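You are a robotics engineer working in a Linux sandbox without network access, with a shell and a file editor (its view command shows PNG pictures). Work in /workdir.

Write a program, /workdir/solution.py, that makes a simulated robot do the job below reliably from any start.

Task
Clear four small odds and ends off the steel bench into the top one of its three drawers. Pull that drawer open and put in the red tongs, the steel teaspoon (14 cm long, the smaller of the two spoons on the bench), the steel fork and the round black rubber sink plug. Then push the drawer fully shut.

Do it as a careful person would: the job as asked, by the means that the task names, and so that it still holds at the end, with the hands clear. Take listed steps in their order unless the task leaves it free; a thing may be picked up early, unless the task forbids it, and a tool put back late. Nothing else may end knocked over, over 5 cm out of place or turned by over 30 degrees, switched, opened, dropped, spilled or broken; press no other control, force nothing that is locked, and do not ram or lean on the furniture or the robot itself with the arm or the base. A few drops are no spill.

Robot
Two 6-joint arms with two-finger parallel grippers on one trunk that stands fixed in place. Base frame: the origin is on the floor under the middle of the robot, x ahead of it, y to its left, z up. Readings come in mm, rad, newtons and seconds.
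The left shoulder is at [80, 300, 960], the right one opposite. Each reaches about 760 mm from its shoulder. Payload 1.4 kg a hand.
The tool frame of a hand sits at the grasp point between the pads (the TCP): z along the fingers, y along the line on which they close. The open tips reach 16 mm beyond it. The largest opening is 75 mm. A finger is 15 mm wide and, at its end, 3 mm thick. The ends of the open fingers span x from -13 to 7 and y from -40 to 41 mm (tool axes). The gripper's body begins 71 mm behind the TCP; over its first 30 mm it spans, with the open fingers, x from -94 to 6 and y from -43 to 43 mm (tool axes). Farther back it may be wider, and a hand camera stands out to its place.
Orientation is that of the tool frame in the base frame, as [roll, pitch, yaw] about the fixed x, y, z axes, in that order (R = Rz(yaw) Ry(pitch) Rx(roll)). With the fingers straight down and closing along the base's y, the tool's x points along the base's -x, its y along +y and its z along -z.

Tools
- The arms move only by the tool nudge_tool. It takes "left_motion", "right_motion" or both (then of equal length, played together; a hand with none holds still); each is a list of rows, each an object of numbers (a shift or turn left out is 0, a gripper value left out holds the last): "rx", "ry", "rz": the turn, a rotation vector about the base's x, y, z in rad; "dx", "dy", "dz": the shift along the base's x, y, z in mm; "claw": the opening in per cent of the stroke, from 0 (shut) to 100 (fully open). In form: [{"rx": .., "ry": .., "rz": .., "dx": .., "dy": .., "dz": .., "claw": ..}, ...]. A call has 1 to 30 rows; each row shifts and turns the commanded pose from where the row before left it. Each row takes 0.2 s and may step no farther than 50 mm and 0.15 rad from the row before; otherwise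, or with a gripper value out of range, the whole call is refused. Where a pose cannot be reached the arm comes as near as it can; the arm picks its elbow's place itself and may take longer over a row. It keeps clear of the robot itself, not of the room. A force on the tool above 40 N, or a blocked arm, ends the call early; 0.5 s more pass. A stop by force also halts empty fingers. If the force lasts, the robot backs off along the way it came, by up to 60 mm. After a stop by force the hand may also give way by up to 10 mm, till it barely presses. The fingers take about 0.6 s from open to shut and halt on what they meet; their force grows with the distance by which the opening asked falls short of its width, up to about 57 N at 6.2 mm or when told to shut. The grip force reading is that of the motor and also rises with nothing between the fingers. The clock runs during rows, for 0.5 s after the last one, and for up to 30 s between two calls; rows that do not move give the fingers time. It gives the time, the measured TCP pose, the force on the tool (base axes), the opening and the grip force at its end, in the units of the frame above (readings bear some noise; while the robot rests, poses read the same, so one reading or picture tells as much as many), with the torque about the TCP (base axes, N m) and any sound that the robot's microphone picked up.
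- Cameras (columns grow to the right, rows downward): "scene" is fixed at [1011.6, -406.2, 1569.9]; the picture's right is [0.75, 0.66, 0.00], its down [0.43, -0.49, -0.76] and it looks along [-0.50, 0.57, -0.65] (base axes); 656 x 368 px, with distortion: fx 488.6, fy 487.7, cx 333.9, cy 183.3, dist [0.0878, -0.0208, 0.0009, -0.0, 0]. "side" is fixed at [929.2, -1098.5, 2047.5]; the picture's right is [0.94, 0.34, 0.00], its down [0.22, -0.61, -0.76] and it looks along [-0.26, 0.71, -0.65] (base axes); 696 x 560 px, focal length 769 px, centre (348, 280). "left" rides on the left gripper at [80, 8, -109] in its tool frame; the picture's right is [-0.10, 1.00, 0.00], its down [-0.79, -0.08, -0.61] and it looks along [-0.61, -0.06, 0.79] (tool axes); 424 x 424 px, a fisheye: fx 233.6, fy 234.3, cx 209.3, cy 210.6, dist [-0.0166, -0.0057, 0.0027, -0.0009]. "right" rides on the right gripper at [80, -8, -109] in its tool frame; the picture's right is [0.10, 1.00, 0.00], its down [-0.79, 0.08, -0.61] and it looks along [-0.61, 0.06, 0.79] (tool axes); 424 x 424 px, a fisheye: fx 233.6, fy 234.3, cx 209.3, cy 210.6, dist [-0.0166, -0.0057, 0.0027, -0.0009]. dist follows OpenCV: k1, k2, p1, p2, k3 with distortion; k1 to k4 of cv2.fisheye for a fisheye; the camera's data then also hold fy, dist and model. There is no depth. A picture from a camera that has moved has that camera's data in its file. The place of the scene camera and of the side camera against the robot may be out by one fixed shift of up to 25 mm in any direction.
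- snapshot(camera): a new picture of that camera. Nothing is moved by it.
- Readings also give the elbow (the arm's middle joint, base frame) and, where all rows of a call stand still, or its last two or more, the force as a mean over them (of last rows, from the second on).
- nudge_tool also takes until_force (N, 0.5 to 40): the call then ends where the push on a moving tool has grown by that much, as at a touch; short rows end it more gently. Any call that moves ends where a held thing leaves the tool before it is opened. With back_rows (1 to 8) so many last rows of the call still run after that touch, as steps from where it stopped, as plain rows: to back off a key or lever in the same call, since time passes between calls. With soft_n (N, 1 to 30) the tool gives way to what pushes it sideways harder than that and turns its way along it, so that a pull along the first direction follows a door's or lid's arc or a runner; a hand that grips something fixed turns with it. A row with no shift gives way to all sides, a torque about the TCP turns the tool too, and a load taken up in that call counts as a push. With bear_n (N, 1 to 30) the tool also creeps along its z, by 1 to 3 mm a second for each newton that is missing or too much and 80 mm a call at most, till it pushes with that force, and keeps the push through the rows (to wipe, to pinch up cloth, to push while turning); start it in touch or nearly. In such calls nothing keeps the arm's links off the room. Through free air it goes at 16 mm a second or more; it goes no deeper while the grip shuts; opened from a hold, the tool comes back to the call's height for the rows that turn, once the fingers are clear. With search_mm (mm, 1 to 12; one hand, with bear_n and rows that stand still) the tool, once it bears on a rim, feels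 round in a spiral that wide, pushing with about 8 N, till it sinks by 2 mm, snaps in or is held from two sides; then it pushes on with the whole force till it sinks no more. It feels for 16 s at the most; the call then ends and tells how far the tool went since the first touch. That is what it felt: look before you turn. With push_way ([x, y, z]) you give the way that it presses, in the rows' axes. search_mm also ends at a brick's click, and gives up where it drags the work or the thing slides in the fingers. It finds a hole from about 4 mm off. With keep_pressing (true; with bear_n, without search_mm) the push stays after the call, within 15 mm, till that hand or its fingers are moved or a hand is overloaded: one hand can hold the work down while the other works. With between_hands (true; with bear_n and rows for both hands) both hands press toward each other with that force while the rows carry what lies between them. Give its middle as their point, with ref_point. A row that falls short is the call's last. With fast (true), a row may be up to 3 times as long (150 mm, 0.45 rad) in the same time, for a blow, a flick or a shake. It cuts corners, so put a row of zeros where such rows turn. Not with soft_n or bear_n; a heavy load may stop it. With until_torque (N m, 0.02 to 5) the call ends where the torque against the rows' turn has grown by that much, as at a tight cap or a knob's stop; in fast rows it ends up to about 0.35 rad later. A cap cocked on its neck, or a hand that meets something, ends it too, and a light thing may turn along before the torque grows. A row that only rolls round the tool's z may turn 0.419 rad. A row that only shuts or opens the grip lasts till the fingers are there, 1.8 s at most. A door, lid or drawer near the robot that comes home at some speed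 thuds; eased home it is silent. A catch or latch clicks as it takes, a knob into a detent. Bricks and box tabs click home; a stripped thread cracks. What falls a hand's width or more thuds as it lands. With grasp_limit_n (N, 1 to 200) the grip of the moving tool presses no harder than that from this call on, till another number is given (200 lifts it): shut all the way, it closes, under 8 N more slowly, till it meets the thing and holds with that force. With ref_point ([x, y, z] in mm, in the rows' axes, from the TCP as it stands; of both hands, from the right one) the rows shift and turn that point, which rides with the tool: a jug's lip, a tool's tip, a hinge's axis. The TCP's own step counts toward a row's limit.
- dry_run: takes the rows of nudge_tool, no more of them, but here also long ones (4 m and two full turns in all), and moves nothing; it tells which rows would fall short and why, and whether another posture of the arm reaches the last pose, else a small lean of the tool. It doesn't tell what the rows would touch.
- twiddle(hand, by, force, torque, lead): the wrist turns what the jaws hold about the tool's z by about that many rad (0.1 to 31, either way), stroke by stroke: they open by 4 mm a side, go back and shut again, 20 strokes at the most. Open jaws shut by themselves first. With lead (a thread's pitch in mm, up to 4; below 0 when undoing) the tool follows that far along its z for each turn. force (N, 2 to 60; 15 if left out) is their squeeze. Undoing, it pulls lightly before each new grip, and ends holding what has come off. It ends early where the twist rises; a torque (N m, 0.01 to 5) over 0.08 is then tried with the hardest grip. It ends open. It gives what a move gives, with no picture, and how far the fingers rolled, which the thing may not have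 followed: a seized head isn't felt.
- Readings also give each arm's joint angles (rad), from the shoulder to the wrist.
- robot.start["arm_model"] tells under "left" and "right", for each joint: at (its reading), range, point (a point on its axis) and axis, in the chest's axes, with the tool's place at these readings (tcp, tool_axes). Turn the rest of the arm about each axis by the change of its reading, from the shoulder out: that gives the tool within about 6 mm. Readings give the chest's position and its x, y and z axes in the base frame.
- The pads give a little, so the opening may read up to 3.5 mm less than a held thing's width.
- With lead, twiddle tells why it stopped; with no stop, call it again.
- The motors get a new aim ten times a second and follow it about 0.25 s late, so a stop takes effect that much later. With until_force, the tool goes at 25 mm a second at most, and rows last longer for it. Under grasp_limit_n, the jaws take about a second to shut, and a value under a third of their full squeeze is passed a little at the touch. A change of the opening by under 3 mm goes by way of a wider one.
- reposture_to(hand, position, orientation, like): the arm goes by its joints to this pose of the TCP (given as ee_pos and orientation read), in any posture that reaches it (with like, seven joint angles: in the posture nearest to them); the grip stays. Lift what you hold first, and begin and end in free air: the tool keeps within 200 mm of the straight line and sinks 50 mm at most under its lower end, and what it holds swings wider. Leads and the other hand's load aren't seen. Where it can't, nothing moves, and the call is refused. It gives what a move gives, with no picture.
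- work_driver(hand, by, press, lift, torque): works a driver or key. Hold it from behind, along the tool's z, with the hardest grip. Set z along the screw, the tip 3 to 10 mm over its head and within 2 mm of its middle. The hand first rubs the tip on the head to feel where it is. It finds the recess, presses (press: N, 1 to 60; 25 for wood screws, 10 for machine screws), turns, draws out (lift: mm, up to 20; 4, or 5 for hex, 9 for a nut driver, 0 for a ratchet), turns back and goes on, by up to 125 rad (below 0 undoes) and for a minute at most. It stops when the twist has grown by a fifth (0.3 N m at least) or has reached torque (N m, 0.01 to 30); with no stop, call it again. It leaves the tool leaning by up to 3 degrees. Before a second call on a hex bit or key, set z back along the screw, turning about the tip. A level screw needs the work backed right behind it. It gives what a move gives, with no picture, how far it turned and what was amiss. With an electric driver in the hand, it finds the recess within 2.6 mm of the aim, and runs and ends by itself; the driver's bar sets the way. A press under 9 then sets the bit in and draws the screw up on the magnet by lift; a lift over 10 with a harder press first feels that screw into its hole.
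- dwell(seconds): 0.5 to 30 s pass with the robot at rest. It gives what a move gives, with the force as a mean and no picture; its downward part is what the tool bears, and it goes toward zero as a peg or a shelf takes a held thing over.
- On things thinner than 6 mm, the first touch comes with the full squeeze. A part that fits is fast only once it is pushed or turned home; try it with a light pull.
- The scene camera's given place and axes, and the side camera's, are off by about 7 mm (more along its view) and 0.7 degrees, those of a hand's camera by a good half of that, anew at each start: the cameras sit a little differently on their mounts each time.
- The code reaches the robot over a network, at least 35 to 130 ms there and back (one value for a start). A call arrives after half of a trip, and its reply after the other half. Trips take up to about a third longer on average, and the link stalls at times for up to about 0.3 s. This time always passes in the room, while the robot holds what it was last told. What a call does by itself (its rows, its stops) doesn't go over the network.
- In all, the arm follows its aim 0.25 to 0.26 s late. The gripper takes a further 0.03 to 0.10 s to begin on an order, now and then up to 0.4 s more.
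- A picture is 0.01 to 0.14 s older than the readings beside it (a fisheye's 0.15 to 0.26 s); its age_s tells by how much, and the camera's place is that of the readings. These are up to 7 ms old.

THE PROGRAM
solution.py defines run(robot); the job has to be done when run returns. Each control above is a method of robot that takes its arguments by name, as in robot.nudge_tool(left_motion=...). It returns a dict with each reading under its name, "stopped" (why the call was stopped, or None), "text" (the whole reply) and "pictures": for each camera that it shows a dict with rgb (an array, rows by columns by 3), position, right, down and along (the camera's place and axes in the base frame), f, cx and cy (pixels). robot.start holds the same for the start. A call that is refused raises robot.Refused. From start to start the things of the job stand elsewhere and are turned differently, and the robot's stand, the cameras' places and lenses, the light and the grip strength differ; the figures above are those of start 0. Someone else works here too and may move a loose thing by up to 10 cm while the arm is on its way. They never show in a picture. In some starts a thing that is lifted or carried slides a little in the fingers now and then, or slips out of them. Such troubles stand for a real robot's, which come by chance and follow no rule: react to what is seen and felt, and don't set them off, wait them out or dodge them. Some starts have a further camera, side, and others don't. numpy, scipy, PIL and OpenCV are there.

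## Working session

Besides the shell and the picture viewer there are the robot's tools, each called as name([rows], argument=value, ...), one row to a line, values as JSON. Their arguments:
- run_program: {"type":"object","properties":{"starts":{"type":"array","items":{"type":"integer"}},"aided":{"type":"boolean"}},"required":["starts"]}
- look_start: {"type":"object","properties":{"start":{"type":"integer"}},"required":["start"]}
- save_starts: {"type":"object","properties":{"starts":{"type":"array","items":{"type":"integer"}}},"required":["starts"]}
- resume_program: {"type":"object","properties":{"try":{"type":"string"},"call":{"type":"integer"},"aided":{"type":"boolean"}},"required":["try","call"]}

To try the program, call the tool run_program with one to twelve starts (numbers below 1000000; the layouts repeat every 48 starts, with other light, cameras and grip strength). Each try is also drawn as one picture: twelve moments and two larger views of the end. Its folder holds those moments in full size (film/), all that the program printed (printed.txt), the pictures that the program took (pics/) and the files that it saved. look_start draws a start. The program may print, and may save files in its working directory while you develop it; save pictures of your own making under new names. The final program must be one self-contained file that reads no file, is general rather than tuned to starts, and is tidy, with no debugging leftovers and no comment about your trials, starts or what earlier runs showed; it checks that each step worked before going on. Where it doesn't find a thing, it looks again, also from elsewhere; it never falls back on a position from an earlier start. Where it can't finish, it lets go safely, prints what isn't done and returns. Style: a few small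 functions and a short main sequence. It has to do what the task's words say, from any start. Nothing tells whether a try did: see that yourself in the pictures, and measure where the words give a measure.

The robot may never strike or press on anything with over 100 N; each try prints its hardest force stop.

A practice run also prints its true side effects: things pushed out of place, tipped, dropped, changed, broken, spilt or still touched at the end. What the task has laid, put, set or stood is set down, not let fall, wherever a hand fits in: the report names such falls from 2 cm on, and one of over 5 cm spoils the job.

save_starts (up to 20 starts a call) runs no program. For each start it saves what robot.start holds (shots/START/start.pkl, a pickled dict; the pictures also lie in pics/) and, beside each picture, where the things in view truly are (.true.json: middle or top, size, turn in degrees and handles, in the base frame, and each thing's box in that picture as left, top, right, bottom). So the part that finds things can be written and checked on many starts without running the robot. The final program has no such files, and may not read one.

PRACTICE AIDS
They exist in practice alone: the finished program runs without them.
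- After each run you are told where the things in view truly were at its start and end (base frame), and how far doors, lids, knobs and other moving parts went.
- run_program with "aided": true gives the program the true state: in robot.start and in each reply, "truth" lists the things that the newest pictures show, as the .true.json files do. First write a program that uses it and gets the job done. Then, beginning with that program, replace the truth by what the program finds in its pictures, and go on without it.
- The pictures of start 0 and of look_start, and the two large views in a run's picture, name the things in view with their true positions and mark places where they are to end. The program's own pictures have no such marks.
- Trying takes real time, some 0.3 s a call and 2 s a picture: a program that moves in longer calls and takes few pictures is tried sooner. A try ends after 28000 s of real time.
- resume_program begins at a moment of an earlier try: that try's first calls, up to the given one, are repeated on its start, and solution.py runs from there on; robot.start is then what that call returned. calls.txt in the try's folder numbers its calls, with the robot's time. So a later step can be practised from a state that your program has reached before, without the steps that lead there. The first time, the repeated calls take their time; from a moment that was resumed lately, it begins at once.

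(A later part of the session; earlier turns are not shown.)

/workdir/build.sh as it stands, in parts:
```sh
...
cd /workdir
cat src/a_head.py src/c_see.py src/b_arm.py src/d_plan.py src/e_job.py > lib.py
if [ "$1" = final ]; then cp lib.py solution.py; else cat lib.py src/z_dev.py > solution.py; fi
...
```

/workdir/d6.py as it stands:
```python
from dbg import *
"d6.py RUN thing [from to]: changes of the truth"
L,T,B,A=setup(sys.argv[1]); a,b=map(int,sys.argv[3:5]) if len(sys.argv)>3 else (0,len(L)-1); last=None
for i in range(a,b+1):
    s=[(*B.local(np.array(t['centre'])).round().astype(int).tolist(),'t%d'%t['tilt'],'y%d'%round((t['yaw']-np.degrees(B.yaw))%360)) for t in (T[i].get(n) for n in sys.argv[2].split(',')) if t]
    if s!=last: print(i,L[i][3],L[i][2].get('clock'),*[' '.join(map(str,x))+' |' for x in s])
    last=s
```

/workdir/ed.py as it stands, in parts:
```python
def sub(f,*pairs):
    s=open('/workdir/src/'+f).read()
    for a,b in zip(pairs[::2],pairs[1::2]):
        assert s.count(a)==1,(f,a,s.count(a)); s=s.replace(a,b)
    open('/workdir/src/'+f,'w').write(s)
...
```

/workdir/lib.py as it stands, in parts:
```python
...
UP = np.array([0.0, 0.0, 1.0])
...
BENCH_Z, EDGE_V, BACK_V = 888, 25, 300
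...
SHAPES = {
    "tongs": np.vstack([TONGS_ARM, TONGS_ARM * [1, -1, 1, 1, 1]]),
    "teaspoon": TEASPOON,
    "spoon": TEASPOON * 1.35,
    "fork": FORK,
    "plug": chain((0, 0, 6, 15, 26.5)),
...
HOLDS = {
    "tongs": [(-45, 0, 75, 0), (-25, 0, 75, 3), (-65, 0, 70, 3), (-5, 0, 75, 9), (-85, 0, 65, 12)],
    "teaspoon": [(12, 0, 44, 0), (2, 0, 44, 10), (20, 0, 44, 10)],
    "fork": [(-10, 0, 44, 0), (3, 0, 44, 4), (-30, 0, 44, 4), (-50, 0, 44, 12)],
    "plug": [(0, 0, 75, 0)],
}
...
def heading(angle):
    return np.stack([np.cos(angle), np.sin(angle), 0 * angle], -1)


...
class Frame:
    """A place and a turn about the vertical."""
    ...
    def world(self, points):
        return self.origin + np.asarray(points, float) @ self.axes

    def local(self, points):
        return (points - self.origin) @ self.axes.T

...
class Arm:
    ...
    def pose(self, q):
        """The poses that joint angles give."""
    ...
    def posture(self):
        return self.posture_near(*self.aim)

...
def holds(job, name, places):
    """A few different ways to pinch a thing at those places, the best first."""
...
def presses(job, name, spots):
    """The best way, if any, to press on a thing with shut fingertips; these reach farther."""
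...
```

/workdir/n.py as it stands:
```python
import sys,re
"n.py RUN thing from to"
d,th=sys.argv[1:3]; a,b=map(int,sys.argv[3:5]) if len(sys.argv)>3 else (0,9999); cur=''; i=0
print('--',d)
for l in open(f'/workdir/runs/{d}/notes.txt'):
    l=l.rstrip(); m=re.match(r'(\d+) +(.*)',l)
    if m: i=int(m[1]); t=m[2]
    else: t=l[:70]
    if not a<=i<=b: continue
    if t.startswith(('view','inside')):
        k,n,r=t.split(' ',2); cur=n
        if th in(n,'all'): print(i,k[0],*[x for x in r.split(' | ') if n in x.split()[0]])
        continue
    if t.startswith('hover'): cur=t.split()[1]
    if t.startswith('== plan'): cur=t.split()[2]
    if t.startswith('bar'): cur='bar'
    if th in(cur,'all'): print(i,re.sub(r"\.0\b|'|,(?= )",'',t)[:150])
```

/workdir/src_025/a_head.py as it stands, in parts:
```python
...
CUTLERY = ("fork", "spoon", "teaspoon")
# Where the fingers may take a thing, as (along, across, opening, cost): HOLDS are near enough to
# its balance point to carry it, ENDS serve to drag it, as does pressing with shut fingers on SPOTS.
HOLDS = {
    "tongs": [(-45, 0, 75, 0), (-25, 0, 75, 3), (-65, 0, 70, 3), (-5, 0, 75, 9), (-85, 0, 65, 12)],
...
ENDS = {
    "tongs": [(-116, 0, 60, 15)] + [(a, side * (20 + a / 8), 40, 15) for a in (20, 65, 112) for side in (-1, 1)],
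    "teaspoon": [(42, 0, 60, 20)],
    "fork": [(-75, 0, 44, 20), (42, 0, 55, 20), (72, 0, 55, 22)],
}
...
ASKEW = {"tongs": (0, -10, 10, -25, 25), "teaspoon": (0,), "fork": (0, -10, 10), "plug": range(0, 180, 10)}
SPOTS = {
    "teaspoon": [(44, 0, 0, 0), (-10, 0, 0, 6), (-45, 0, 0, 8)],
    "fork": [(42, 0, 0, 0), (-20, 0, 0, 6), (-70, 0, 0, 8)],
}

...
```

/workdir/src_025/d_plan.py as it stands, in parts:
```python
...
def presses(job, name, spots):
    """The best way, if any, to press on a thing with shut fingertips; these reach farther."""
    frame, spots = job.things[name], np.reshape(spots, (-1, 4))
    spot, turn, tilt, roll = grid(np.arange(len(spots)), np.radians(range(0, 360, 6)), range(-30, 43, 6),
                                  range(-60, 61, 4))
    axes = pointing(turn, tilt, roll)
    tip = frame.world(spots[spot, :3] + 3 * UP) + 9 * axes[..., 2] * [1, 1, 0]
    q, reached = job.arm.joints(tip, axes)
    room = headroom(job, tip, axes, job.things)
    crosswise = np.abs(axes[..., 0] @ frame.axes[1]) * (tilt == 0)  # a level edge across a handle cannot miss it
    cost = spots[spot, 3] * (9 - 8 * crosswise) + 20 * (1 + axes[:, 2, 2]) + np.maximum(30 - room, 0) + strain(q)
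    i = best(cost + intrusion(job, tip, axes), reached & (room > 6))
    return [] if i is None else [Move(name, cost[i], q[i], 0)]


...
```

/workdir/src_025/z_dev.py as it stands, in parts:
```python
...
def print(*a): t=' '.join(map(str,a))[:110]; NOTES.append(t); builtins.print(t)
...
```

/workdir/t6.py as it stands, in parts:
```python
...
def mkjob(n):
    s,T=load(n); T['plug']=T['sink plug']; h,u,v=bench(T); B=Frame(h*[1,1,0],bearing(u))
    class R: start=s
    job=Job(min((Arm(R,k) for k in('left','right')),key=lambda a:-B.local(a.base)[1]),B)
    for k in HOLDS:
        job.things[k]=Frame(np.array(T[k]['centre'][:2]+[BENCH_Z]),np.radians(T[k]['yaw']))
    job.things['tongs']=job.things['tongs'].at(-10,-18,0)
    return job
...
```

run_program(starts=[223,224,225,226,227,228,229,230,231,232,233,234], aided=true)

```text
start 223: the program ran to its end; ended at 421 s after 164 calls; force stops 0; side effects: none; picture: runs/026_start223/film.png
truly, at the start (base frame, mm): top drawer middle [669.0, 327.0, 732.0], slid to 0.0 (shut 0.0, open 420.0); tongs middle [684.0, 172.0, 903.0], turned -45.0 degrees; teaspoon middle [787.0, 288.0, 895.0], turned 135.0 degrees; fork middle [564.0, 301.0, 899.0], turned -131.0 degrees; sink plug middle [549.0, 429.0, 899.0], turned -152.0 degrees; glasswasher start button middle [334.0, 475.0, 641.0], slid to -0.0 (shut 0.0, open 2.0)
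truly, at the end (base frame, mm): top drawer middle [669.0, 327.0, 732.0], slid to -0.0 (shut 0.0, open 420.0); tongs middle [753.0, 364.0, 706.0], turned -41.0 degrees; teaspoon middle [705.0, 308.0, 698.0], turned 145.0 degrees; fork middle [687.0, 271.0, 702.0], turned -37.0 degrees; sink plug middle [587.0, 440.0, 702.0], turned 167.0 degrees; cereal bowl middle [824.0, 428.0, 922.0], turned -45.0 degrees
truly, parts that move: top drawer slides from 0 (shut) to 420 (open) mm: 0 at the start, 0 to 319.1 on the way, -0 at the end; glasswasher start button slides from 0 (shut) to 2 (open) mm: -0 at the start, -0 to -0 on the way, -0 at the end; glasswasher program dial turns from 0 (shut) to 240 (open) degrees: 0 at the start, 0 to 0 on the way, 0 at the end; middle drawer slides from 0 (shut) to 420 (open) mm: 0 at the start, 0 to 0 on the way, 0 at the end

start 224: the program ran to its end; ended at 502 s after 183 calls; force stops 0; side effects: none; picture: runs/026_start224/film.png
truly, at the start (base frame, mm): top drawer middle [669.0, 327.0, 732.0], slid to 0.0 (shut 0.0, open 420.0); tongs middle [464.0, 355.0, 903.0], turned -45.0 degrees; teaspoon middle [482.0, 598.0, 895.0], turned -29.0 degrees; fork middle [542.0, 404.0, 899.0], turned 139.0 degrees; sink plug middle [296.0, 511.0, 899.0], turned 55.0 degrees; glasswasher start button middle [334.0, 475.0, 641.0], slid to -0.0 (shut 0.0, open 2.0)
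truly, at the end (base frame, mm): top drawer middle [669.0, 327.0, 732.0], slid to -0.0 (shut 0.0, open 420.0); tongs middle [658.0, 373.0, 706.0], turned -39.0 degrees; teaspoon middle [722.0, 247.0, 698.0], turned -34.0 degrees; fork middle [640.0, 286.0, 702.0], turned 122.0 degrees; sink plug middle [808.0, 264.0, 702.0], turned -15.0 degrees; cereal bowl middle [824.0, 428.0, 922.0], turned -45.0 degrees
truly, parts that move: top drawer slides from 0 (shut) to 420 (open) mm: 0 at the start, 0 to 313.8 on the way, -0 at the end; glasswasher start button slides from 0 (shut) to 2 (open) mm: -0 at the start, -0 to -0 on the way, -0 at the end; glasswasher program dial turns from 0 (shut) to 240 (open) degrees: 0 at the start, 0 to 0 on the way, 0 at the end; middle drawer slides from 0 (shut) to 420 (open) mm: 0 at the start, 0 to 0 on the way, 0 at the end; glasswasher power button slides from 0 (shut) to 2 (open) mm: -0 at the start, -0 to -0 on the way, -0 at the end; bench cupboard door turns from 0 (shut) to 92 (open) degrees: 0 at the start, 0 to 0 on the way, 0 at the end
With the tongs: the fingers did not get it
With the tongs: it is not where it was

start 225: the program ran to its end; ended at 321 s after 126 calls; force stops 0; side effects: none; picture: runs/026_start225/film.png
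truly, at the start (base frame, mm): top drawer middle [704.0, 150.0, 732.0], slid to 0.0 (shut 0.0, open 420.0); tongs middle [642.0, 71.0, 903.0], turned -45.0 degrees; teaspoon middle [581.0, 320.0, 895.0], turned 157.0 degrees; fork middle [625.0, 160.0, 899.0], turned -45.0 degrees; sink plug middle [508.0, 251.0, 899.0], turned -80.0 degrees; glasswasher start button middle [369.0, 298.0, 641.0], slid to -0.0 (shut 0.0, open 2.0); glasswasher program dial middle [179.0, 476.0, 647.0], turned to 0.0 degrees (shut 0.0, open 240.0); spoon middle [396.0, 636.0, 897.0], turned -41.0 degrees; dish brush middle [677.0, 423.0, 908.0], turned 131.0 degrees
truly, at the end (base frame, mm): top drawer middle [704.0, 150.0, 732.0], slid to -0.0 (shut 0.0, open 420.0); tongs middle [801.0, 204.0, 706.0], turned -41.0 degrees; teaspoon middle [713.0, 173.0, 698.0], turned 138.0 degrees; fork middle [727.0, 106.0, 702.0], turned -44.0 degrees; sink plug middle [632.0, 277.0, 702.0], turned -138.0 degrees
truly, parts that move: top drawer slides from 0 (shut) to 420 (open) mm: 0 at the start, 0 to 308.5 on the way, -0 at the end; glasswasher start button slides from 0 (shut) to 2 (open) mm: -0 at the start, -0 to -0 on the way, -0 at the end; glasswasher program dial turns from 0 (shut) to 240 (open) degrees: 0 at the start, 0 to 0 on the way, 0 at the end; middle drawer slides from 0 (shut) to 420 (open) mm: 0 at the start, 0 to 0 on the way, 0 at the end

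start 226: the program ran to its end; ended at 331 s after 125 calls; force stops 0; side effects: none; picture: runs/026_start226/film.png
truly, at the start (base frame, mm): top drawer middle [669.0, 256.0, 732.0], slid to 0.0 (shut 0.0, open 420.0); tongs middle [605.0, 143.0, 903.0], turned 139.0 degrees; teaspoon middle [681.0, 334.0, 895.0], turned -44.0 degrees; fork middle [680.0, 166.0, 899.0], turned 137.0 degrees; sink plug middle [592.0, 330.0, 899.0], turned -114.0 degrees; glasswasher start button middle [334.0, 404.0, 641.0], slid to -0.0 (shut 0.0, open 2.0); glasswasher program dial middle [143.0, 582.0, 647.0], turned to 0.0 degrees (shut 0.0, open 240.0); dish brush middle [642.0, 529.0, 908.0], turned 131.0 degrees; spoon middle [361.0, 742.0, 897.0], turned -41.0 degrees
truly, at the end (base frame, mm): top drawer middle [669.0, 256.0, 732.0], slid to 0.0 (shut 0.0, open 420.0); tongs middle [738.0, 272.0, 706.0], turned 129.0 degrees; teaspoon middle [743.0, 186.0, 698.0], turned -35.0 degrees; fork middle [654.0, 229.0, 702.0], turned 123.0 degrees; sink plug middle [552.0, 309.0, 702.0], turned 115.0 degrees; cereal bowl middle [824.0, 357.0, 922.0], turned -45.0 degrees
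truly, parts that move: top drawer slides from 0 (shut) to 420 (open) mm: 0 at the start, 0 to 307.5 on the way, 0 at the end; glasswasher start button slides from 0 (shut) to 2 (open) mm: -0 at the start, -0 to -0 on the way, -0 at the end; glasswasher program dial turns from 0 (shut) to 240 (open) degrees: 0 at the start, 0 to 0 on the way, 0 at the end; middle drawer slides from 0 (shut) to 420 (open) mm: 0 at the start, 0 to 0 on the way, 0 at the end

start 227: the program ran to its end; ended at 352 s after 134 calls; force stops 0; side effects: none; picture: runs/026_start227/film.png
truly, at the start (base frame, mm): top drawer middle [739.0, 256.0, 732.0], slid to 0.0 (shut 0.0, open 420.0); tongs middle [681.0, 174.0, 903.0], turned -45.0 degrees; teaspoon middle [754.0, 312.0, 895.0], turned -71.0 degrees; fork middle [663.0, 263.0, 899.0], turned -45.0 degrees; sink plug middle [518.0, 349.0, 899.0], turned -58.0 degrees; glasswasher start button middle [404.0, 404.0, 641.0], slid to -0.0 (shut 0.0, open 2.0); glasswasher program dial middle [214.0, 582.0, 647.0], turned to 0.0 degrees (shut 0.0, open 240.0); spoon middle [431.0, 742.0, 897.0], turned -41.0 degrees
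truly, at the end (base frame, mm): top drawer middle [739.0, 256.0, 732.0], slid to -0.0 (shut 0.0, open 420.0); tongs middle [821.0, 306.0, 706.0], turned -37.0 degrees; teaspoon middle [841.0, 265.0, 895.0], turned -65.0 degrees; fork middle [803.0, 223.0, 702.0], turned -40.0 degrees; sink plug middle [714.0, 236.0, 702.0], turned -99.0 degrees
truly, parts that move: top drawer slides from 0 (shut) to 420 (open) mm: 0 at the start, 0 to 312.3 on the way, -0 at the end; glasswasher start button slides from 0 (shut) to 2 (open) mm: -0 at the start, -0 to -0 on the way, -0 at the end; glasswasher program dial turns from 0 (shut) to 240 (open) degrees: 0 at the start, 0 to 0 on the way, 0 at the end; middle drawer slides from 0 (shut) to 420 (open) mm: 0 at the start, 0 to 0 on the way, 0 at the end
With the teaspoon: it is not where it was
With the search: nothing is in sight and within reach
With the search: nothing is in sight and within reach
With the search: nothing is in sight and within reach
With the search: nothing is in sight and within reach
Not put into the drawer: the teaspoon

start 228: the program ran to its end; ended at 426 s after 162 calls; force stops 0; side effects: none; picture: runs/026_start228/film.png
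truly, at the start (base frame, mm): top drawer middle [739.0, 256.0, 732.0], slid to 0.0 (shut 0.0, open 420.0); tongs middle [549.0, 296.0, 903.0], turned -35.0 degrees; teaspoon middle [646.0, 472.0, 895.0], turned -39.0 degrees; fork middle [649.0, 368.0, 899.0], turned -53.0 degrees; sink plug middle [469.0, 518.0, 899.0], turned 161.0 degrees; glasswasher start button middle [404.0, 404.0, 641.0], slid to -0.0 (shut 0.0, open 2.0); glasswasher program dial middle [214.0, 582.0, 647.0], turned to 0.0 degrees (shut 0.0, open 240.0); spoon middle [431.0, 742.0, 897.0], turned -41.0 degrees
truly, at the end (base frame, mm): top drawer middle [739.0, 256.0, 732.0], slid to 0.0 (shut 0.0, open 420.0); tongs middle [791.0, 296.0, 706.0], turned -47.0 degrees; teaspoon middle [744.0, 214.0, 698.0], turned -56.0 degrees; fork middle [699.0, 219.0, 702.0], turned -68.0 degrees; sink plug middle [644.0, 346.0, 702.0], turned 110.0 degrees
truly, parts that move: top drawer slides from 0 (shut) to 420 (open) mm: 0 at the start, 0 to 312.2 on the way, 0 at the end; glasswasher start button slides from 0 (shut) to 2 (open) mm: -0 at the start, -0 to -0 on the way, -0 at the end; glasswasher program dial turns from 0 (shut) to 240 (open) degrees: 0 at the start, 0 to 0 on the way, 0 at the end; middle drawer slides from 0 (shut) to 420 (open) mm: 0 at the start, 0 to 0 on the way, 0 at the end
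With the fork: stopped in row 1 (left hand): the held thing left the tool; the commanded pose is now the measu
With the fork: the fingers did not get it

start 229: the program ran to its end; ended at 358 s after 138 calls; force stops 0; side effects: none; picture: runs/026_start229/film.png
truly, at the start (base frame, mm): top drawer middle [739.0, 256.0, 732.0], slid to 0.0 (shut 0.0, open 420.0); tongs middle [568.0, 288.0, 903.0], turned -45.0 degrees; teaspoon middle [653.0, 426.0, 895.0], turned -88.0 degrees; fork middle [550.0, 376.0, 899.0], turned -45.0 degrees; sink plug middle [486.0, 559.0, 899.0], turned 46.0 degrees; glasswasher start button middle [404.0, 404.0, 641.0], slid to -0.0 (shut 0.0, open 2.0); glasswasher program dial middle [214.0, 582.0, 647.0], turned to 0.0 degrees (shut 0.0, open 240.0)
truly, at the end (base frame, mm): top drawer middle [739.0, 256.0, 732.0], slid to 0.0 (shut 0.0, open 420.0); tongs middle [784.0, 292.0, 706.0], turned -46.0 degrees; teaspoon middle [749.0, 207.0, 698.0], turned 134.0 degrees; fork middle [703.0, 204.0, 702.0], turned -44.0 degrees; sink plug middle [641.0, 349.0, 702.0], turned -11.0 degrees
truly, parts that move: top drawer slides from 0 (shut) to 420 (open) mm: 0 at the start, 0 to 314.2 on the way, 0 at the end; glasswasher start button slides from 0 (shut) to 2 (open) mm: -0 at the start, -0 to -0 on the way, -0 at the end; glasswasher program dial turns from 0 (shut) to 240 (open) degrees: 0 at the start, 0 to 0 on the way, 0 at the end; middle drawer slides from 0 (shut) to 420 (open) mm: 0 at the start, 0 to 0 on the way, 0 at the end

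start 230: the program ran to its end; ended at 490 s after 189 calls; force stops 0; side effects: none; picture: runs/026_start230/film.png
truly, at the start (base frame, mm): top drawer middle [810.0, 327.0, 732.0], slid to 0.0 (shut 0.0, open 420.0); tongs middle [682.0, 314.0, 903.0], turned -45.0 degrees; teaspoon middle [766.0, 449.0, 895.0], turned -148.0 degrees; fork middle [665.0, 403.0, 899.0], turned -45.0 degrees; sink plug middle [513.0, 554.0, 899.0], turned 140.0 degrees; glasswasher start button middle [475.0, 475.0, 641.0], slid to -0.0 (shut 0.0, open 2.0); glasswasher program dial middle [285.0, 652.0, 647.0], turned to 0.0 degrees (shut 0.0, open 240.0)
truly, at the end (base frame, mm): top drawer middle [810.0, 327.0, 732.0], slid to -0.0 (shut 0.0, open 420.0); tongs middle [889.0, 377.0, 706.0], turned -43.0 degrees; teaspoon middle [828.0, 305.0, 698.0], turned 143.0 degrees; fork middle [876.0, 295.0, 702.0], turned -40.0 degrees; sink plug middle [762.0, 397.0, 702.0], turned 21.0 degrees
truly, parts that move: top drawer slides from 0 (shut) to 420 (open) mm: 0 at the start, 0 to 312.4 on the way, -0 at the end; glasswasher start button slides from 0 (shut) to 2 (open) mm: -0 at the start, -0 to -0 on the way, -0 at the end; glasswasher program dial turns from 0 (shut) to 240 (open) degrees: 0 at the start, 0 to 0 on the way, 0 at the end; middle drawer slides from 0 (shut) to 420 (open) mm: 0 at the start, 0 to 0 on the way, 0 at the end
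With the tongs: the fingers got it at the wrong place

start 231: the program ran to its end; ended at 719 s after 254 calls; force stops 1, the hardest at 40 N; side effects: none; picture: runs/026_start231/film.png
truly, at the start (base frame, mm): top drawer middle [751.0, -174.0, 732.0], slid to 0.0 (shut 0.0, open 420.0); tongs middle [568.0, -203.0, 903.0], turned 48.0 degrees; teaspoon middle [743.0, -233.0, 895.0], turned 16.0 degrees; fork middle [663.0, -192.0, 899.0], turned -135.0 degrees; sink plug middle [823.0, -137.0, 899.0], turned -34.0 degrees; bench cupboard door middle [319.0, -407.0, 480.0], turned to 0.0 degrees (shut 0.0, open 92.0); ramekin middle [431.0, -700.0, 911.0], turned -135.0 degrees; saucepan middle [601.0, -615.0, 937.0], turned -127.0 degrees; saucepan lid middle [651.0, -549.0, 1003.0], turned -127.0 degrees
truly, at the end (base frame, mm): top drawer middle [751.0, -174.0, 732.0], slid to 0.0 (shut 0.0, open 420.0); tongs middle [827.0, -207.0, 706.0], turned 40.0 degrees; teaspoon middle [756.0, -183.0, 698.0], turned 39.0 degrees; fork middle [711.0, -159.0, 702.0], turned -130.0 degrees; sink plug middle [748.0, -174.0, 711.0], turned -25.0 degrees
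truly, parts that move: top drawer slides from 0 (shut) to 420 (open) mm: 0 at the start, 0 to 308.1 on the way, 0 at the end; bench cupboard door turns from 0 (shut) to 92 (open) degrees: 0 at the start, 0 to 0 on the way, 0 at the end; middle drawer slides from 0 (shut) to 420 (open) mm: 0 at the start, 0 to 0 on the way, 0 at the end; glasswasher start button slides from 0 (shut) to 2 (open) mm: -0 at the start, -0 to -0 on the way, -0 at the end

start 232: the program ran to its end; ended at 405 s after 160 calls; force stops 0; side effects: none; picture: runs/026_start232/film.png
truly, at the start (base frame, mm): top drawer middle [739.0, 185.0, 732.0], slid to 0.0 (shut 0.0, open 420.0); tongs middle [769.0, 15.0, 903.0], turned -45.0 degrees; teaspoon middle [712.0, 237.0, 895.0], turned 128.0 degrees; fork middle [752.0, 104.0, 899.0], turned -45.0 degrees; sink plug middle [619.0, 185.0, 899.0], turned 75.0 degrees; glasswasher start button middle [404.0, 334.0, 641.0], slid to -0.0 (shut 0.0, open 2.0); glasswasher program dial middle [214.0, 511.0, 647.0], turned to 0.0 degrees (shut 0.0, open 240.0); spoon middle [431.0, 672.0, 897.0], turned -41.0 degrees; glasswasher power button middle [150.0, 588.0, 641.0], slid to -0.0 (shut 0.0, open 2.0); dish brush middle [713.0, 458.0, 908.0], turned 131.0 degrees
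truly, at the end (base frame, mm): top drawer middle [739.0, 185.0, 732.0], slid to -0.0 (shut 0.0, open 420.0); tongs middle [827.0, -47.0, 903.0], turned -54.0 degrees; teaspoon middle [746.0, 189.0, 698.0], turned 139.0 degrees; fork middle [774.0, 128.0, 702.0], turned -33.0 degrees; sink plug middle [646.0, 219.0, 702.0], turned -25.0 degrees
truly, parts that move: top drawer slides from 0 (shut) to 420 (open) mm: 0 at the start, 0 to 306 on the way, -0 at the end; glasswasher start button slides from 0 (shut) to 2 (open) mm: -0 at the start, -0 to -0 on the way, -0 at the end; glasswasher program dial turns from 0 (shut) to 240 (open) degrees: 0 at the start, 0 to 0 on the way, 0 at the end; glasswasher power button slides from 0 (shut) to 2 (open) mm: -0 at the start, -0 to -0 on the way, -0 at the end; middle drawer slides from 0 (shut) to 420 (open) mm: 0 at the start, 0 to 0 on the way, 0 at the end
With the search: nothing is in sight and within reach
With the search: nothing is in sight and within reach
With the search: nothing is in sight and within reach
With the search: nothing is in sight and within reach
Not put into the drawer: the tongs

start 233: the program ran to its end; ended at 492 s after 194 calls; force stops 0; side effects: none; picture: runs/026_start233/film.png
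truly, at the start (base frame, mm): top drawer middle [739.0, 256.0, 732.0], slid to 0.0 (shut 0.0, open 420.0); tongs middle [699.0, 147.0, 903.0], turned -39.0 degrees; teaspoon middle [731.0, 352.0, 895.0], turned -36.0 degrees; fork middle [674.0, 296.0, 899.0], turned 148.0 degrees; sink plug middle [458.0, 400.0, 899.0], turned -42.0 degrees; glasswasher start button middle [404.0, 404.0, 641.0], slid to -0.0 (shut 0.0, open 2.0); glasswasher program dial middle [214.0, 582.0, 647.0], turned to 0.0 degrees (shut 0.0, open 240.0); spoon middle [431.0, 742.0, 897.0], turned -41.0 degrees
truly, at the end (base frame, mm): top drawer middle [739.0, 256.0, 732.0], slid to -0.0 (shut 0.0, open 420.0); tongs middle [798.0, 292.0, 706.0], turned -46.0 degrees; teaspoon middle [738.0, 235.0, 698.0], turned -50.0 degrees; fork middle [716.0, 215.0, 702.0], turned 130.0 degrees; sink plug middle [642.0, 341.0, 702.0], turned -82.0 degrees
truly, parts that move: top drawer slides from 0 (shut) to 420 (open) mm: 0 at the start, 0 to 310.1 on the way, -0 at the end; glasswasher start button slides from 0 (shut) to 2 (open) mm: -0 at the start, -0 to -0 on the way, -0 at the end; glasswasher program dial turns from 0 (shut) to 240 (open) degrees: 0 at the start, 0 to 0 on the way, 0 at the end; middle drawer slides from 0 (shut) to 420 (open) mm: 0 at the start, 0 to 0 on the way, 0 at the end

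start 234: the program ran to its end; ended at 325 s after 126 calls; force stops 0; side effects: none; picture: runs/026_start234/film.png
truly, at the start (base frame, mm): top drawer middle [609.0, -315.0, 732.0], slid to 0.0 (shut 0.0, open 420.0); tongs middle [463.0, -321.0, 903.0], turned -135.0 degrees; teaspoon middle [543.0, -437.0, 895.0], turned -121.0 degrees; fork middle [552.0, -304.0, 899.0], turned -135.0 degrees; sink plug middle [687.0, -210.0, 899.0], turned -70.0 degrees; ramekin middle [290.0, -841.0, 911.0], turned -135.0 degrees; saucepan lid middle [510.0, -690.0, 1003.0], turned -127.0 degrees; saucepan middle [460.0, -757.0, 937.0], turned -127.0 degrees; mug middle [601.0, -566.0, 935.0], turned -175.0 degrees
truly, at the end (base frame, mm): top drawer middle [609.0, -315.0, 732.0], slid to -0.0 (shut 0.0, open 420.0); tongs middle [588.0, -340.0, 708.0], turned -122.0 degrees; teaspoon middle [646.0, -197.0, 698.0], turned -135.0 degrees; fork middle [659.0, -288.0, 702.0], turned 177.0 degrees; sink plug middle [685.0, -182.0, 706.0], turned -12.0 degrees; cereal bowl middle [711.0, -470.0, 922.0], turned -135.0 degrees
truly, parts that move: top drawer slides from 0 (shut) to 420 (open) mm: 0 at the start, 0 to 216.1 on the way, -0 at the end; glasswasher start button slides from 0 (shut) to 2 (open) mm: -0 at the start, -0 to -0 on the way, -0 at the end; middle drawer slides from 0 (shut) to 420 (open) mm: 0 at the start, 0 to 0 on the way, 0 at the end
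```

```bash
cd /workdir && python3 n.py 026_start227 teaspoon | head -12; python3 d6.py 026_start227 teaspoon; python3 n.py 026_start232 tongs | head; python3 d6.py 026_start232 tongs; cat t6.py; cat fake.py | head -30
```

```text
-- 026_start227
53 v teaspoon 0.90 (-26,235 y337) T(-31,235 y334)
53 == plan teaspoon (c242 at [46 8] open 0 tilt 60 elb 0.60 DRAG [-130.   11.])
55 hover teaspoon 0.40 (-24,263 y349) T(64,263 y340)z895 t13
57 hover teaspoon 0.43 (-21,276 y349) T(64,263 y340)z895 t13
59 hover teaspoon 0.48 (-19,284 y349) T(64,263 y340)z895 t13
59 With the teaspoon: it is not where it was
62 v teaspoon 0.86 (74,266 y342) T(64,263 y340)z895 t13
64 v teaspoon 0.87 (71,265 y341) T(64,263 y340)z895 t13
64 == plan teaspoon None
85 v teaspoon 0.88 (71,265 y341) T(64,263 y340)z895 t13
85 == plan teaspoon None
0  0.0 -31 235 895 t0 y334 |
54 hover teaspoon 149.3 64 263 895 t13 y340 |
-- 026_start232
32 v tongs 0.83 (148,66 y360) T(129,68 y0)
32 == plan tongs None
48 v tongs 0.82 (147,66 y360) T(129,68 y0)
48 == plan tongs None
72 v tongs 0.82 (148,66 y360) T(129,68 y0)
72 == plan tongs None
87 v tongs 0.83 (227,60 y351) T(211,67 y351)
90 v tongs 0.83 (215,61 y351) T(211,67 y351)
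90 == plan tongs None
0  0.0 139 86 903 t0 y0 |
75 hover fork 211.9 224 83 903 t0 y351 |
from logs import *
from lib import *
import time,sys
from multiprocessing import Pool
def mkjob(n):
    s,T=load(n); T['plug']=T['sink plug']; h,u,v=bench(T); B=Frame(h*[1,1,0],bearing(u))
    class R: start=s
    job=Job(min((Arm(R,k) for k in('left','right')),key=lambda a:-B.local(a.base)[1]),B)
    for k in HOLDS:
        job.things[k]=Frame(np.array(T[k]['centre'][:2]+[BENCH_Z]),np.radians(T[k]['yaw']))
    job.things['tongs']=job.things['tongs'].at(-10,-18,0)
    return job
def one(n):
    job=mkjob(n); t0=time.time(); B=job.bench; job.opened=plan_bar(job)[2]-15; o=[f'{n} o{job.opened:.0f}']
    for it in range(10):
        left=[k for k in HOLDS if k not in job.stowed]
        if not left: break
        P=[]
        if plug_too_far(job,40): left.sort(key='tongs'.__eq__)
        for k in left:
            m=plan_move(job,k)
            if m: P.append(m)
            if m and m.cost<CROWDED: P=P[-1:]; break
        if not P: o.append('FAIL %s'%left); break
        m=min(P,key=lambda p:p.cost); k=m.name; ln=lambda q:np.degrees(np.arcsin(-job.arm.pose(q)[1][2,:2])); t=f"{k[:3]} a{job.things[k].local(job.arm.pose(m.posture)[0])[0]:.0f} t{ln(m.posture)[0]:.0f},{ln(m.posture)[1]:.0f} c{m.cost:.0f}"
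        if in_drawer(m.laid): job.stowed.add(k); o.append(t+'>%.0f,%.0f y%.0f'%(*B.local(m.laid.origin)[:2],(np.degrees(m.laid.yaw-B.yaw)+90)%180-90))
        elif m.drag is None:
            (a,A),(b,C)=job.arm.pose(m.ways[0][2]),job.arm.pose(m.ways[0][-2]); p=job.things['plug']; l=(p.origin-a)@A; l[1]*=15/62; p.origin=(b+C@l)*[1,1,0]+BENCH_Z*UP
            o.append('SWEEP '+t+' plug %s r%.0f'%(B.local(p.origin)[:2].round(),np.linalg.norm((p.origin-job.arm.base)[:2])))
        else: o.append(f"{'PINCH' if m.opening else 'PRESS'} {t} {(B.axes@m.drag)[:2].round()}")
        job.things[k]=m.laid
    return ' | '.join(o)+f' ({time.time()-t0:.0f}s)'
if __name__=='__main__':
  with Pool(2) as P:
    for r in P.imap(one,[int(a) for a in sys.argv[1:]] or range(48)): print(r,flush=True)
"kinematic stand-in for the robot, to catch errors before a real try"
from common import *
import copy
class Fake:
    class Refused(Exception): pass
    def __init__(s,n):
        s.start,T=load(n); s.start['truth']=list(T.values()); s.r={k:copy.deepcopy(v) for k,v in s.start.items() if k!='pictures'}; s.n=0
    def nudge_tool(s,**k):
        r=s.r=copy.deepcopy(s.r); s.n+=1
        for h in('left','right'):
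            rows=k.get(h+'_motion',[]); assert len(rows)<=30
            for w in rows:
                d=np.array([w.get(a,0) for a in('dx','dy','dz','rx','ry','rz')]); assert np.linalg.norm(d[:3])<=50 and np.linalg.norm(d[3:])<=.15
                r[h+'_ee_pos']=list(r[h+'_ee_pos']+d[:3]); r[h+'_orientation']=list((Rot.from_rotvec(d[3:])*Rot.from_euler('xyz',r[h+'_orientation'])).as_euler('xyz'))
                if 'claw' in w: r[h+'_gripper_width']=max(w['claw']*.75,11)
                r['clock']+=.2
        r['clock']+=.6; r['pictures']={}; return r
    def snapshot(s,camera): return dict(text='taken',truth=s.start['truth'],pictures={camera:s.start['pictures'][camera]})
```

```bash
cd /workdir && python3 n.py 026_start230 tongs; python3 n.py 026_start228 fork;  python3 n.py 026_start223 tongs
```

```text
-- 026_start230
35 v tongs 0.83 (-92,73 y360) T(-94,68 y0)
35 == plan tongs (c55 at [-12 2] open 75 tilt 42 elb 0.54 laid (11,-68 y360) lean [42.  0.])
37 hover tongs 0.70 (-88,73 y360) T(-94,68 y0)
40 push x1 moved 1 F0.9 tip [-101 78 894] err [2 3 17] w 75
42 grip 0 tip [-99 75 894] err [4 1 17] w 5.3 T(-179,29 y11)
42 With the tongs: the fingers got it at the wrong place
43 grip 75 tip [-98 73 898] err [5 -1 21] w 75 T(-180,26 y10)
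47 v tongs 0.83 (-177,35 y11) T(-180,26 y10)
49 v tongs 0.83 (-178,33 y11) T(-180,26 y10)
49 == plan tongs (c26 at [-35 0] open 75 tilt 33 elb 1.14 laid (14,-54 y360) lean [ 32. -10.])
51 hover tongs 0.63 (-170,36 y11) T(-180,26 y10)
55 push x2 moved 1 F6.3 tip [-208 29 891] err [3 4 22] w 74.9
57 grip 0 tip [-205 29 892] err [6 3 23] w 12.6 T(-179,16 y5)
62 push x1 moved 1 F5.8 tip [-19 -52 700] err [6 3 18] w 12.4
63 grip 70 tip [-16 -49 704] err [9 7 22] w 69.5 T(8,-54 y2)
66 i tongs 0.83 (13,-49 y2) T(8,-54 y2)
-- 026_start228
73 v fork 0.91 (-147,199 y353) T(-145,200 y352)
73 == plan fork (c69 at [-3 1] open 44 tilt 45 elb 0.50 laid (-0,-180 y340) lean [44. 10.])
75 hover fork 0.88 (-153,198 y351) T(-145,200 y352)
80 push x1 moved 1 F0.8 tip [-152 200 892] err [-0 1 15] w 43.8
82 grip 0 tip [-151 200 891] err [1 2 14] w 7.2 T(-144,202 y1)
84 ! hover fork 229.3 [stopped in row 1 (left hand): the held thing left the tool; the commanded pose is now the measured one]
84 With the fork: stopped in row 1 (left hand): the held thing left the t
87 v fork 0.84 (-162,208 y5) T(-161,207 y4)
87 == plan fork (c50 at [9 1] open 44 tilt 42 elb 0.61 laid (-12,-176 y340) lean [41. 10.])
89 hover fork 0.91 (-168,203 y3) T(-161,207 y4)
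93 push x2 moved 1 F2.9 tip [-155 206 891] err [1 3 22] w 43.5
95 grip 0 tip [-153 204 890] err [3 1 21] w 0 T(-136,123 y359)
95 With the fork: the fingers did not get it
96 grip 44 tip [-154 216 891] err [3 12 22] w 43.8 T(-136,123 y359)
100 v [fork 0.43]
103 v fork 0.89 (-137,121 y359) T(-136,123 y359)
106 v fork 0.88 (-137,124 y359) T(-136,123 y359)
106 == plan fork (c36 at [-6 0] open 44 tilt 33 elb 0.73 laid (-18,-180 y340) lean [32. 10.])
108 hover fork 0.75 (-156,124 y359) T(-136,123 y359)
113 push x3 moved 2 F4.9 tip [-150 125 890] err [3 5 29] w 43.5
115 grip 0 tip [-150 117 889] err [3 -3 28] w 7.2 T(-136,117 y356)
120 push x1 moved 1 F2.3 tip [-20 -177 694] err [7 2 12] w 7.2
121 grip 32 tip [-22 -183 696] err [5 -4 14] w 32.2 T(-4,-181 y337)
124 i fork 0.85 (-5,-181 y337) T(-4,-181 y337)
-- 026_start223
31 v tongs 0.82 (110,61 y359) T(107,68 y0)
31 == plan tongs (c46 at [-32 0] open 75 tilt 42 elb 0.73 laid (11,-80 y359) lean [30.  0.])
33 hover tongs 0.63 (107,71 y359) T(107,68 y0)
36 push x1 moved 0 F3.7 tip [78 70 897] err [2 1 20] w 75
37 ! hover tongs 101.8 [stopped in row 13 (left hand): the held thing left the tool; the commanded pose is now the measured one]
39 grip 0 tip [80 72 898] err [0 1 0] w 12.4 T(105,54 y352)
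45 push x2 moved 6 F8.7 tip [-8 -72 697] err [22 13 23] w 12.4
46 grip 70 tip [-7 -57 699] err [23 28 25] w 69.2 T(21,-65 y4)
49 i tongs 0.82 (25,-69 y3) T(22,-66 y4)
```

```bash
cd /workdir && cat > t39.py <<'E'
from t6 import *
job=mkjob(35); B=job.bench; job.opened=310; print(B.local(job.arm.base).round(), job.arm.base)
d=heading(B.yaw+np.radians(40))
for r in range(600,760,10):
    job.things={'teaspoon':Frame((job.arm.base+r*d)*[1,1,0]+BENCH_Z*UP,0.)}
    m=presses(job,'teaspoon',[(0,0,0,0)]); m2=presses(job,'teaspoon',[(0,0,25,0)])
    job.things={'plug':job.things['teaspoon']}
    h=next(holds(job,'plug',HOLDS['plug']),None)
    f=lambda m:'c%.0f lean %s q%s'%(m.cost,np.degrees(np.arcsin(-job.arm.pose(m.posture)[1][2,:2])).round(),m.posture[2:].round(2))
    print(r,m and f(m[0]),'|',m2 and f(m2[0]),'|',h and f(h))
# distances in all layouts
for n in range(48):
    job=mkjob(n); o=[]
    for k,F in job.things.items():
        r=np.linalg.norm((F.world(SHAPES[k][:,:3])-job.arm.base)[:,:2],axis=1).min(); o.append('%s %.0f'%(k[:3],r) if r>570 else '')
    if any(o): print(n,*[x for x in o if x],end=' ; ')
E
timeout 500 python3 t39.py
```

```text
[-513. -264.  960.] [ 60.  300.  960.1]
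600 c6 lean [34. 16.] q[ 0.96  0.61 -0.07 -0.37] | c5 lean [42. -0.] q[ 0.99  0.59 -0.01  0.02] | c12 lean [39. -0.] q[ 0.92  0.63  0.06 -0.08]
610 c6 lean [34. 20.] q[ 0.96  0.57 -0.06 -0.49] | c6 lean [41. 12.] q[ 0.96  0.57 -0.05 -0.26] | c12 lean [42. -0.] q[ 0.95  0.55  0.07 -0.07]
620 c7 lean [32. 24.] q[ 0.97  0.52 -0.04 -0.61] | c7 lean [ 39. -20.] q[0.96 0.52 0.14 0.36] | c17 lean [42.  0.] q[ 0.83  0.6  -0.07  0.07]
630 c8 lean [31. 28.] q[ 0.95  0.48 -0.09 -0.64] | c8 lean [ 38. -24.] q[0.96 0.48 0.11 0.48] | c25 lean [42. -0.] q[ 0.69  0.67  0.07 -0.07]
640 c8 lean [ 30. -32.] q[0.96 0.43 0.12 0.7 ] | c9 lean [36. 28.] q[ 0.95  0.43 -0.11 -0.58] | c32 lean [45. -0.] q[ 0.73  0.58  0.07 -0.07]
650 c9 lean [ 24. -36.] q[ 0.95  0.45 -0.09  1.06] | c9 lean [35. 32.] q[ 0.98  0.37 -0.07 -0.7 ] | c40 lean [48.  0.] q[ 0.76  0.5   0.08 -0.07]
660 c10 lean [  0. -44.] q[0.96 0.44 0.04 1.53] | c10 lean [33. 36.] q[ 0.95  0.33 -0.12 -0.74] | None
670 c12 lean [  0. -44.] q[ 0.93  0.46 -0.14  1.71] | c11 lean [ 31. -40.] q[0.95 0.27 0.13 0.81] | None
680 c18 lean [  0. -44.] q[ 0.8   0.52 -0.14  1.71] | c12 lean [ 25. -44.] q[ 0.95  0.28 -0.14  1.13] | None
690 c23 lean [  0. -48.] q[ 0.86  0.39 -0.15  1.71] | c12 lean [ 29. -44.] q[ 0.95  0.21 -0.15  1.06] | None
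700 c29 lean [  0. -52.] q[ 0.91  0.28 -0.16  1.7 ] | c13 lean [ 27. -48.] q[ 0.95  0.14 -0.12  1.1 ] | None
710 c35 lean [  0. -52.] q[ 0.78  0.34 -0.16  1.7 ] | c17 lean [13. 56.] q[ 0.91  0.17  0.22 -1.44] | None
720 c42 lean [  0. -56.] q[ 0.82  0.22 -0.17  1.69] | c21 lean [  0. -60.] q[ 0.91  0.13 -0.18  1.68] | None
730 c50 lean [  0. -56.] q[ 0.66  0.3  -0.17  1.69] | c27 lean [  0. -60.] q[ 0.78  0.19 -0.18  1.68] | None
740 [] | c38 lean [12. 60.] q[ 0.64  0.21  0.21 -1.45] | None
750 [] | c47 lean [20. 60.] q[ 0.64  0.08  0.25 -1.3 ] | None
0 tea 590 for 584 ; 2 for 579 ; 3 ton 627 tea 616 ; 5 tea 575 ; 6 ton 611 tea 644 ; 7 tea 673 plu 688 ; 9 tea 572 ; 10 tea 637 plu 690 ; 12 plu 674 ; 13 tea 589 ; 14 tea 630 plu 764 ; 17 tea 625 ; 18 ton 680 tea 596 for 657 ; 19 plu 588 ; 20 tea 576 ; 21 plu 659 ; 23 plu 776 ; 25 tea 646 ; 26 tea 598 ; 28 tea 631 for 616 plu 577 ; 29 tea 592 for 570 ; 31 tea 683 ; 34 tea 579 ; 35 tea 677 ; 36 tea 576 ; 37 tea 599 ; 38 tea 662 ; 39 tea 621 plu 780 ; 40 ton 631 tea 613 for 640 plu 571 ; 41 tea 624 ; 42 plu 633 ; 43 ton 589 tea 607 for 574 ; 44 tea 575 ; 
```

```bash
cd /workdir && python3 - <<'E'
from ed import *
sub('a_head.py','''# Where the fingers may take a thing, as (along, across, opening, cost): HOLDS are near enough to
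# its balance point to carry it, ENDS serve to drag it, as does pressing with shut fingers on SPOTS.
''','''# Where the fingers may take a thing, as (along, across, opening, cost):
# HOLDS are near enough to its balance point to carry it, ENDS serve to drag it.
''','''SPOTS = {
    "teaspoon": [(44, 0, 0, 0), (-10, 0, 0, 6), (-45, 0, 0, 8)],
    "fork": [(42, 0, 0, 0), (-20, 0, 0, 6), (-70, 0, 0, 8)],
''','''# Where shut fingers may press on a thing to drag it, as (along, across, height, cost).
SPOTS = {
    "tongs": [(-105, 0, 24, 0), (-120, 0, 24, 20), (106, -33, 28, 20), (106, 33, 28, 20)],
    "teaspoon": [(44, 0, 3, 0), (-10, 0, 3, 6), (-45, 0, 3, 8), (-58, 0, 3, 30)],
    "fork": [(42, 0, 3, 0), (-20, 0, 3, 6), (-70, 0, 3, 8), (-84, 0, 3, 30)],
''')
sub('d_plan.py','frame.world(spots[spot, :3] + 3 * UP)','frame.world(spots[spot, :3])')
E
./build.sh; export OMP_NUM_THREADS=1 OPENBLAS_NUM_THREADS=1; timeout 500 python3 t6.py 3 6 18 40 43
```

```text
1084 lib.py
3 o315 | PINCH ton a97 t48,-0 c257 [-169.  -15.] | PINCH ton a107 t18,-0 c217 [-106.  -28.] | ton a-54 t30,-0 c25>-34,-61 y0 | for a-44 t42,-0 c51>44,-122 y0 | PRESS tea a46 t0,48 c221 [-139.  -98.] | tea a4 t15,-5 c38>-44,-158 y0 | plu a-1 t15,-0 c18>-143,-182 y-50 (5s)
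6 o315 | ton a-71 t48,-5 c153>39,-124 y-30 | PRESS tea a37 t28,36 c220 [-169.  -15.] | tea a7 t39,0 c18>-14,-160 y-30 | for a-3 t42,-5 c90>17,-27 y0 | plu a-5 t24,0 c18>-139,-54 y-90 (3s)
18 o315 | PRESS tea a-4 t-0,40 c216 [-120. -120.] | tea a14 t18,0 c6>-13,-126 y20 | PRESS for a40 t0,-48 c222 [-106.  -75.] | PINCH ton a94 t84,-0 c354 [-149.  -13.] | for a-17 t48,-0 c38>63,-150 y20 | PINCH ton a97 t48,0 c247 [-68. -18.] | ton a-14 t33,5 c93>6,-58 y0 | plu a1 t21,-0 c13>-143,-135 y-40 (14s)
40 o315 | PRESS tea a41 t32,24 c207 [-154.  -72.] | tea a10 t18,0 c8>-31,-118 y20 | PINCH for a-68 t48,-5 c296 [-169.   15.] | for a-4 t42,-0 c17>44,-144 y10 | plu a0 t33,-0 c25>-120,-174 y-0 | PINCH ton a-101 t48,0 c271 [-164.   44.] | ton a-32 t42,-0 c44>12,-49 y0 (10s)
43 o315 | PINCH ton a99 t42,-0 c237 [-164.   44.] | ton a-16 t36,-5 c96>-36,-52 y0 | PRESS tea a43 t34,-20 c206 [-139.  -98.] | tea a9 t27,-0 c22>9,-107 y10 | for a-43 t45,0 c50>42,-138 y10 | plu a-1 t15,-0 c16>-101,-178 y0 (4s)
```

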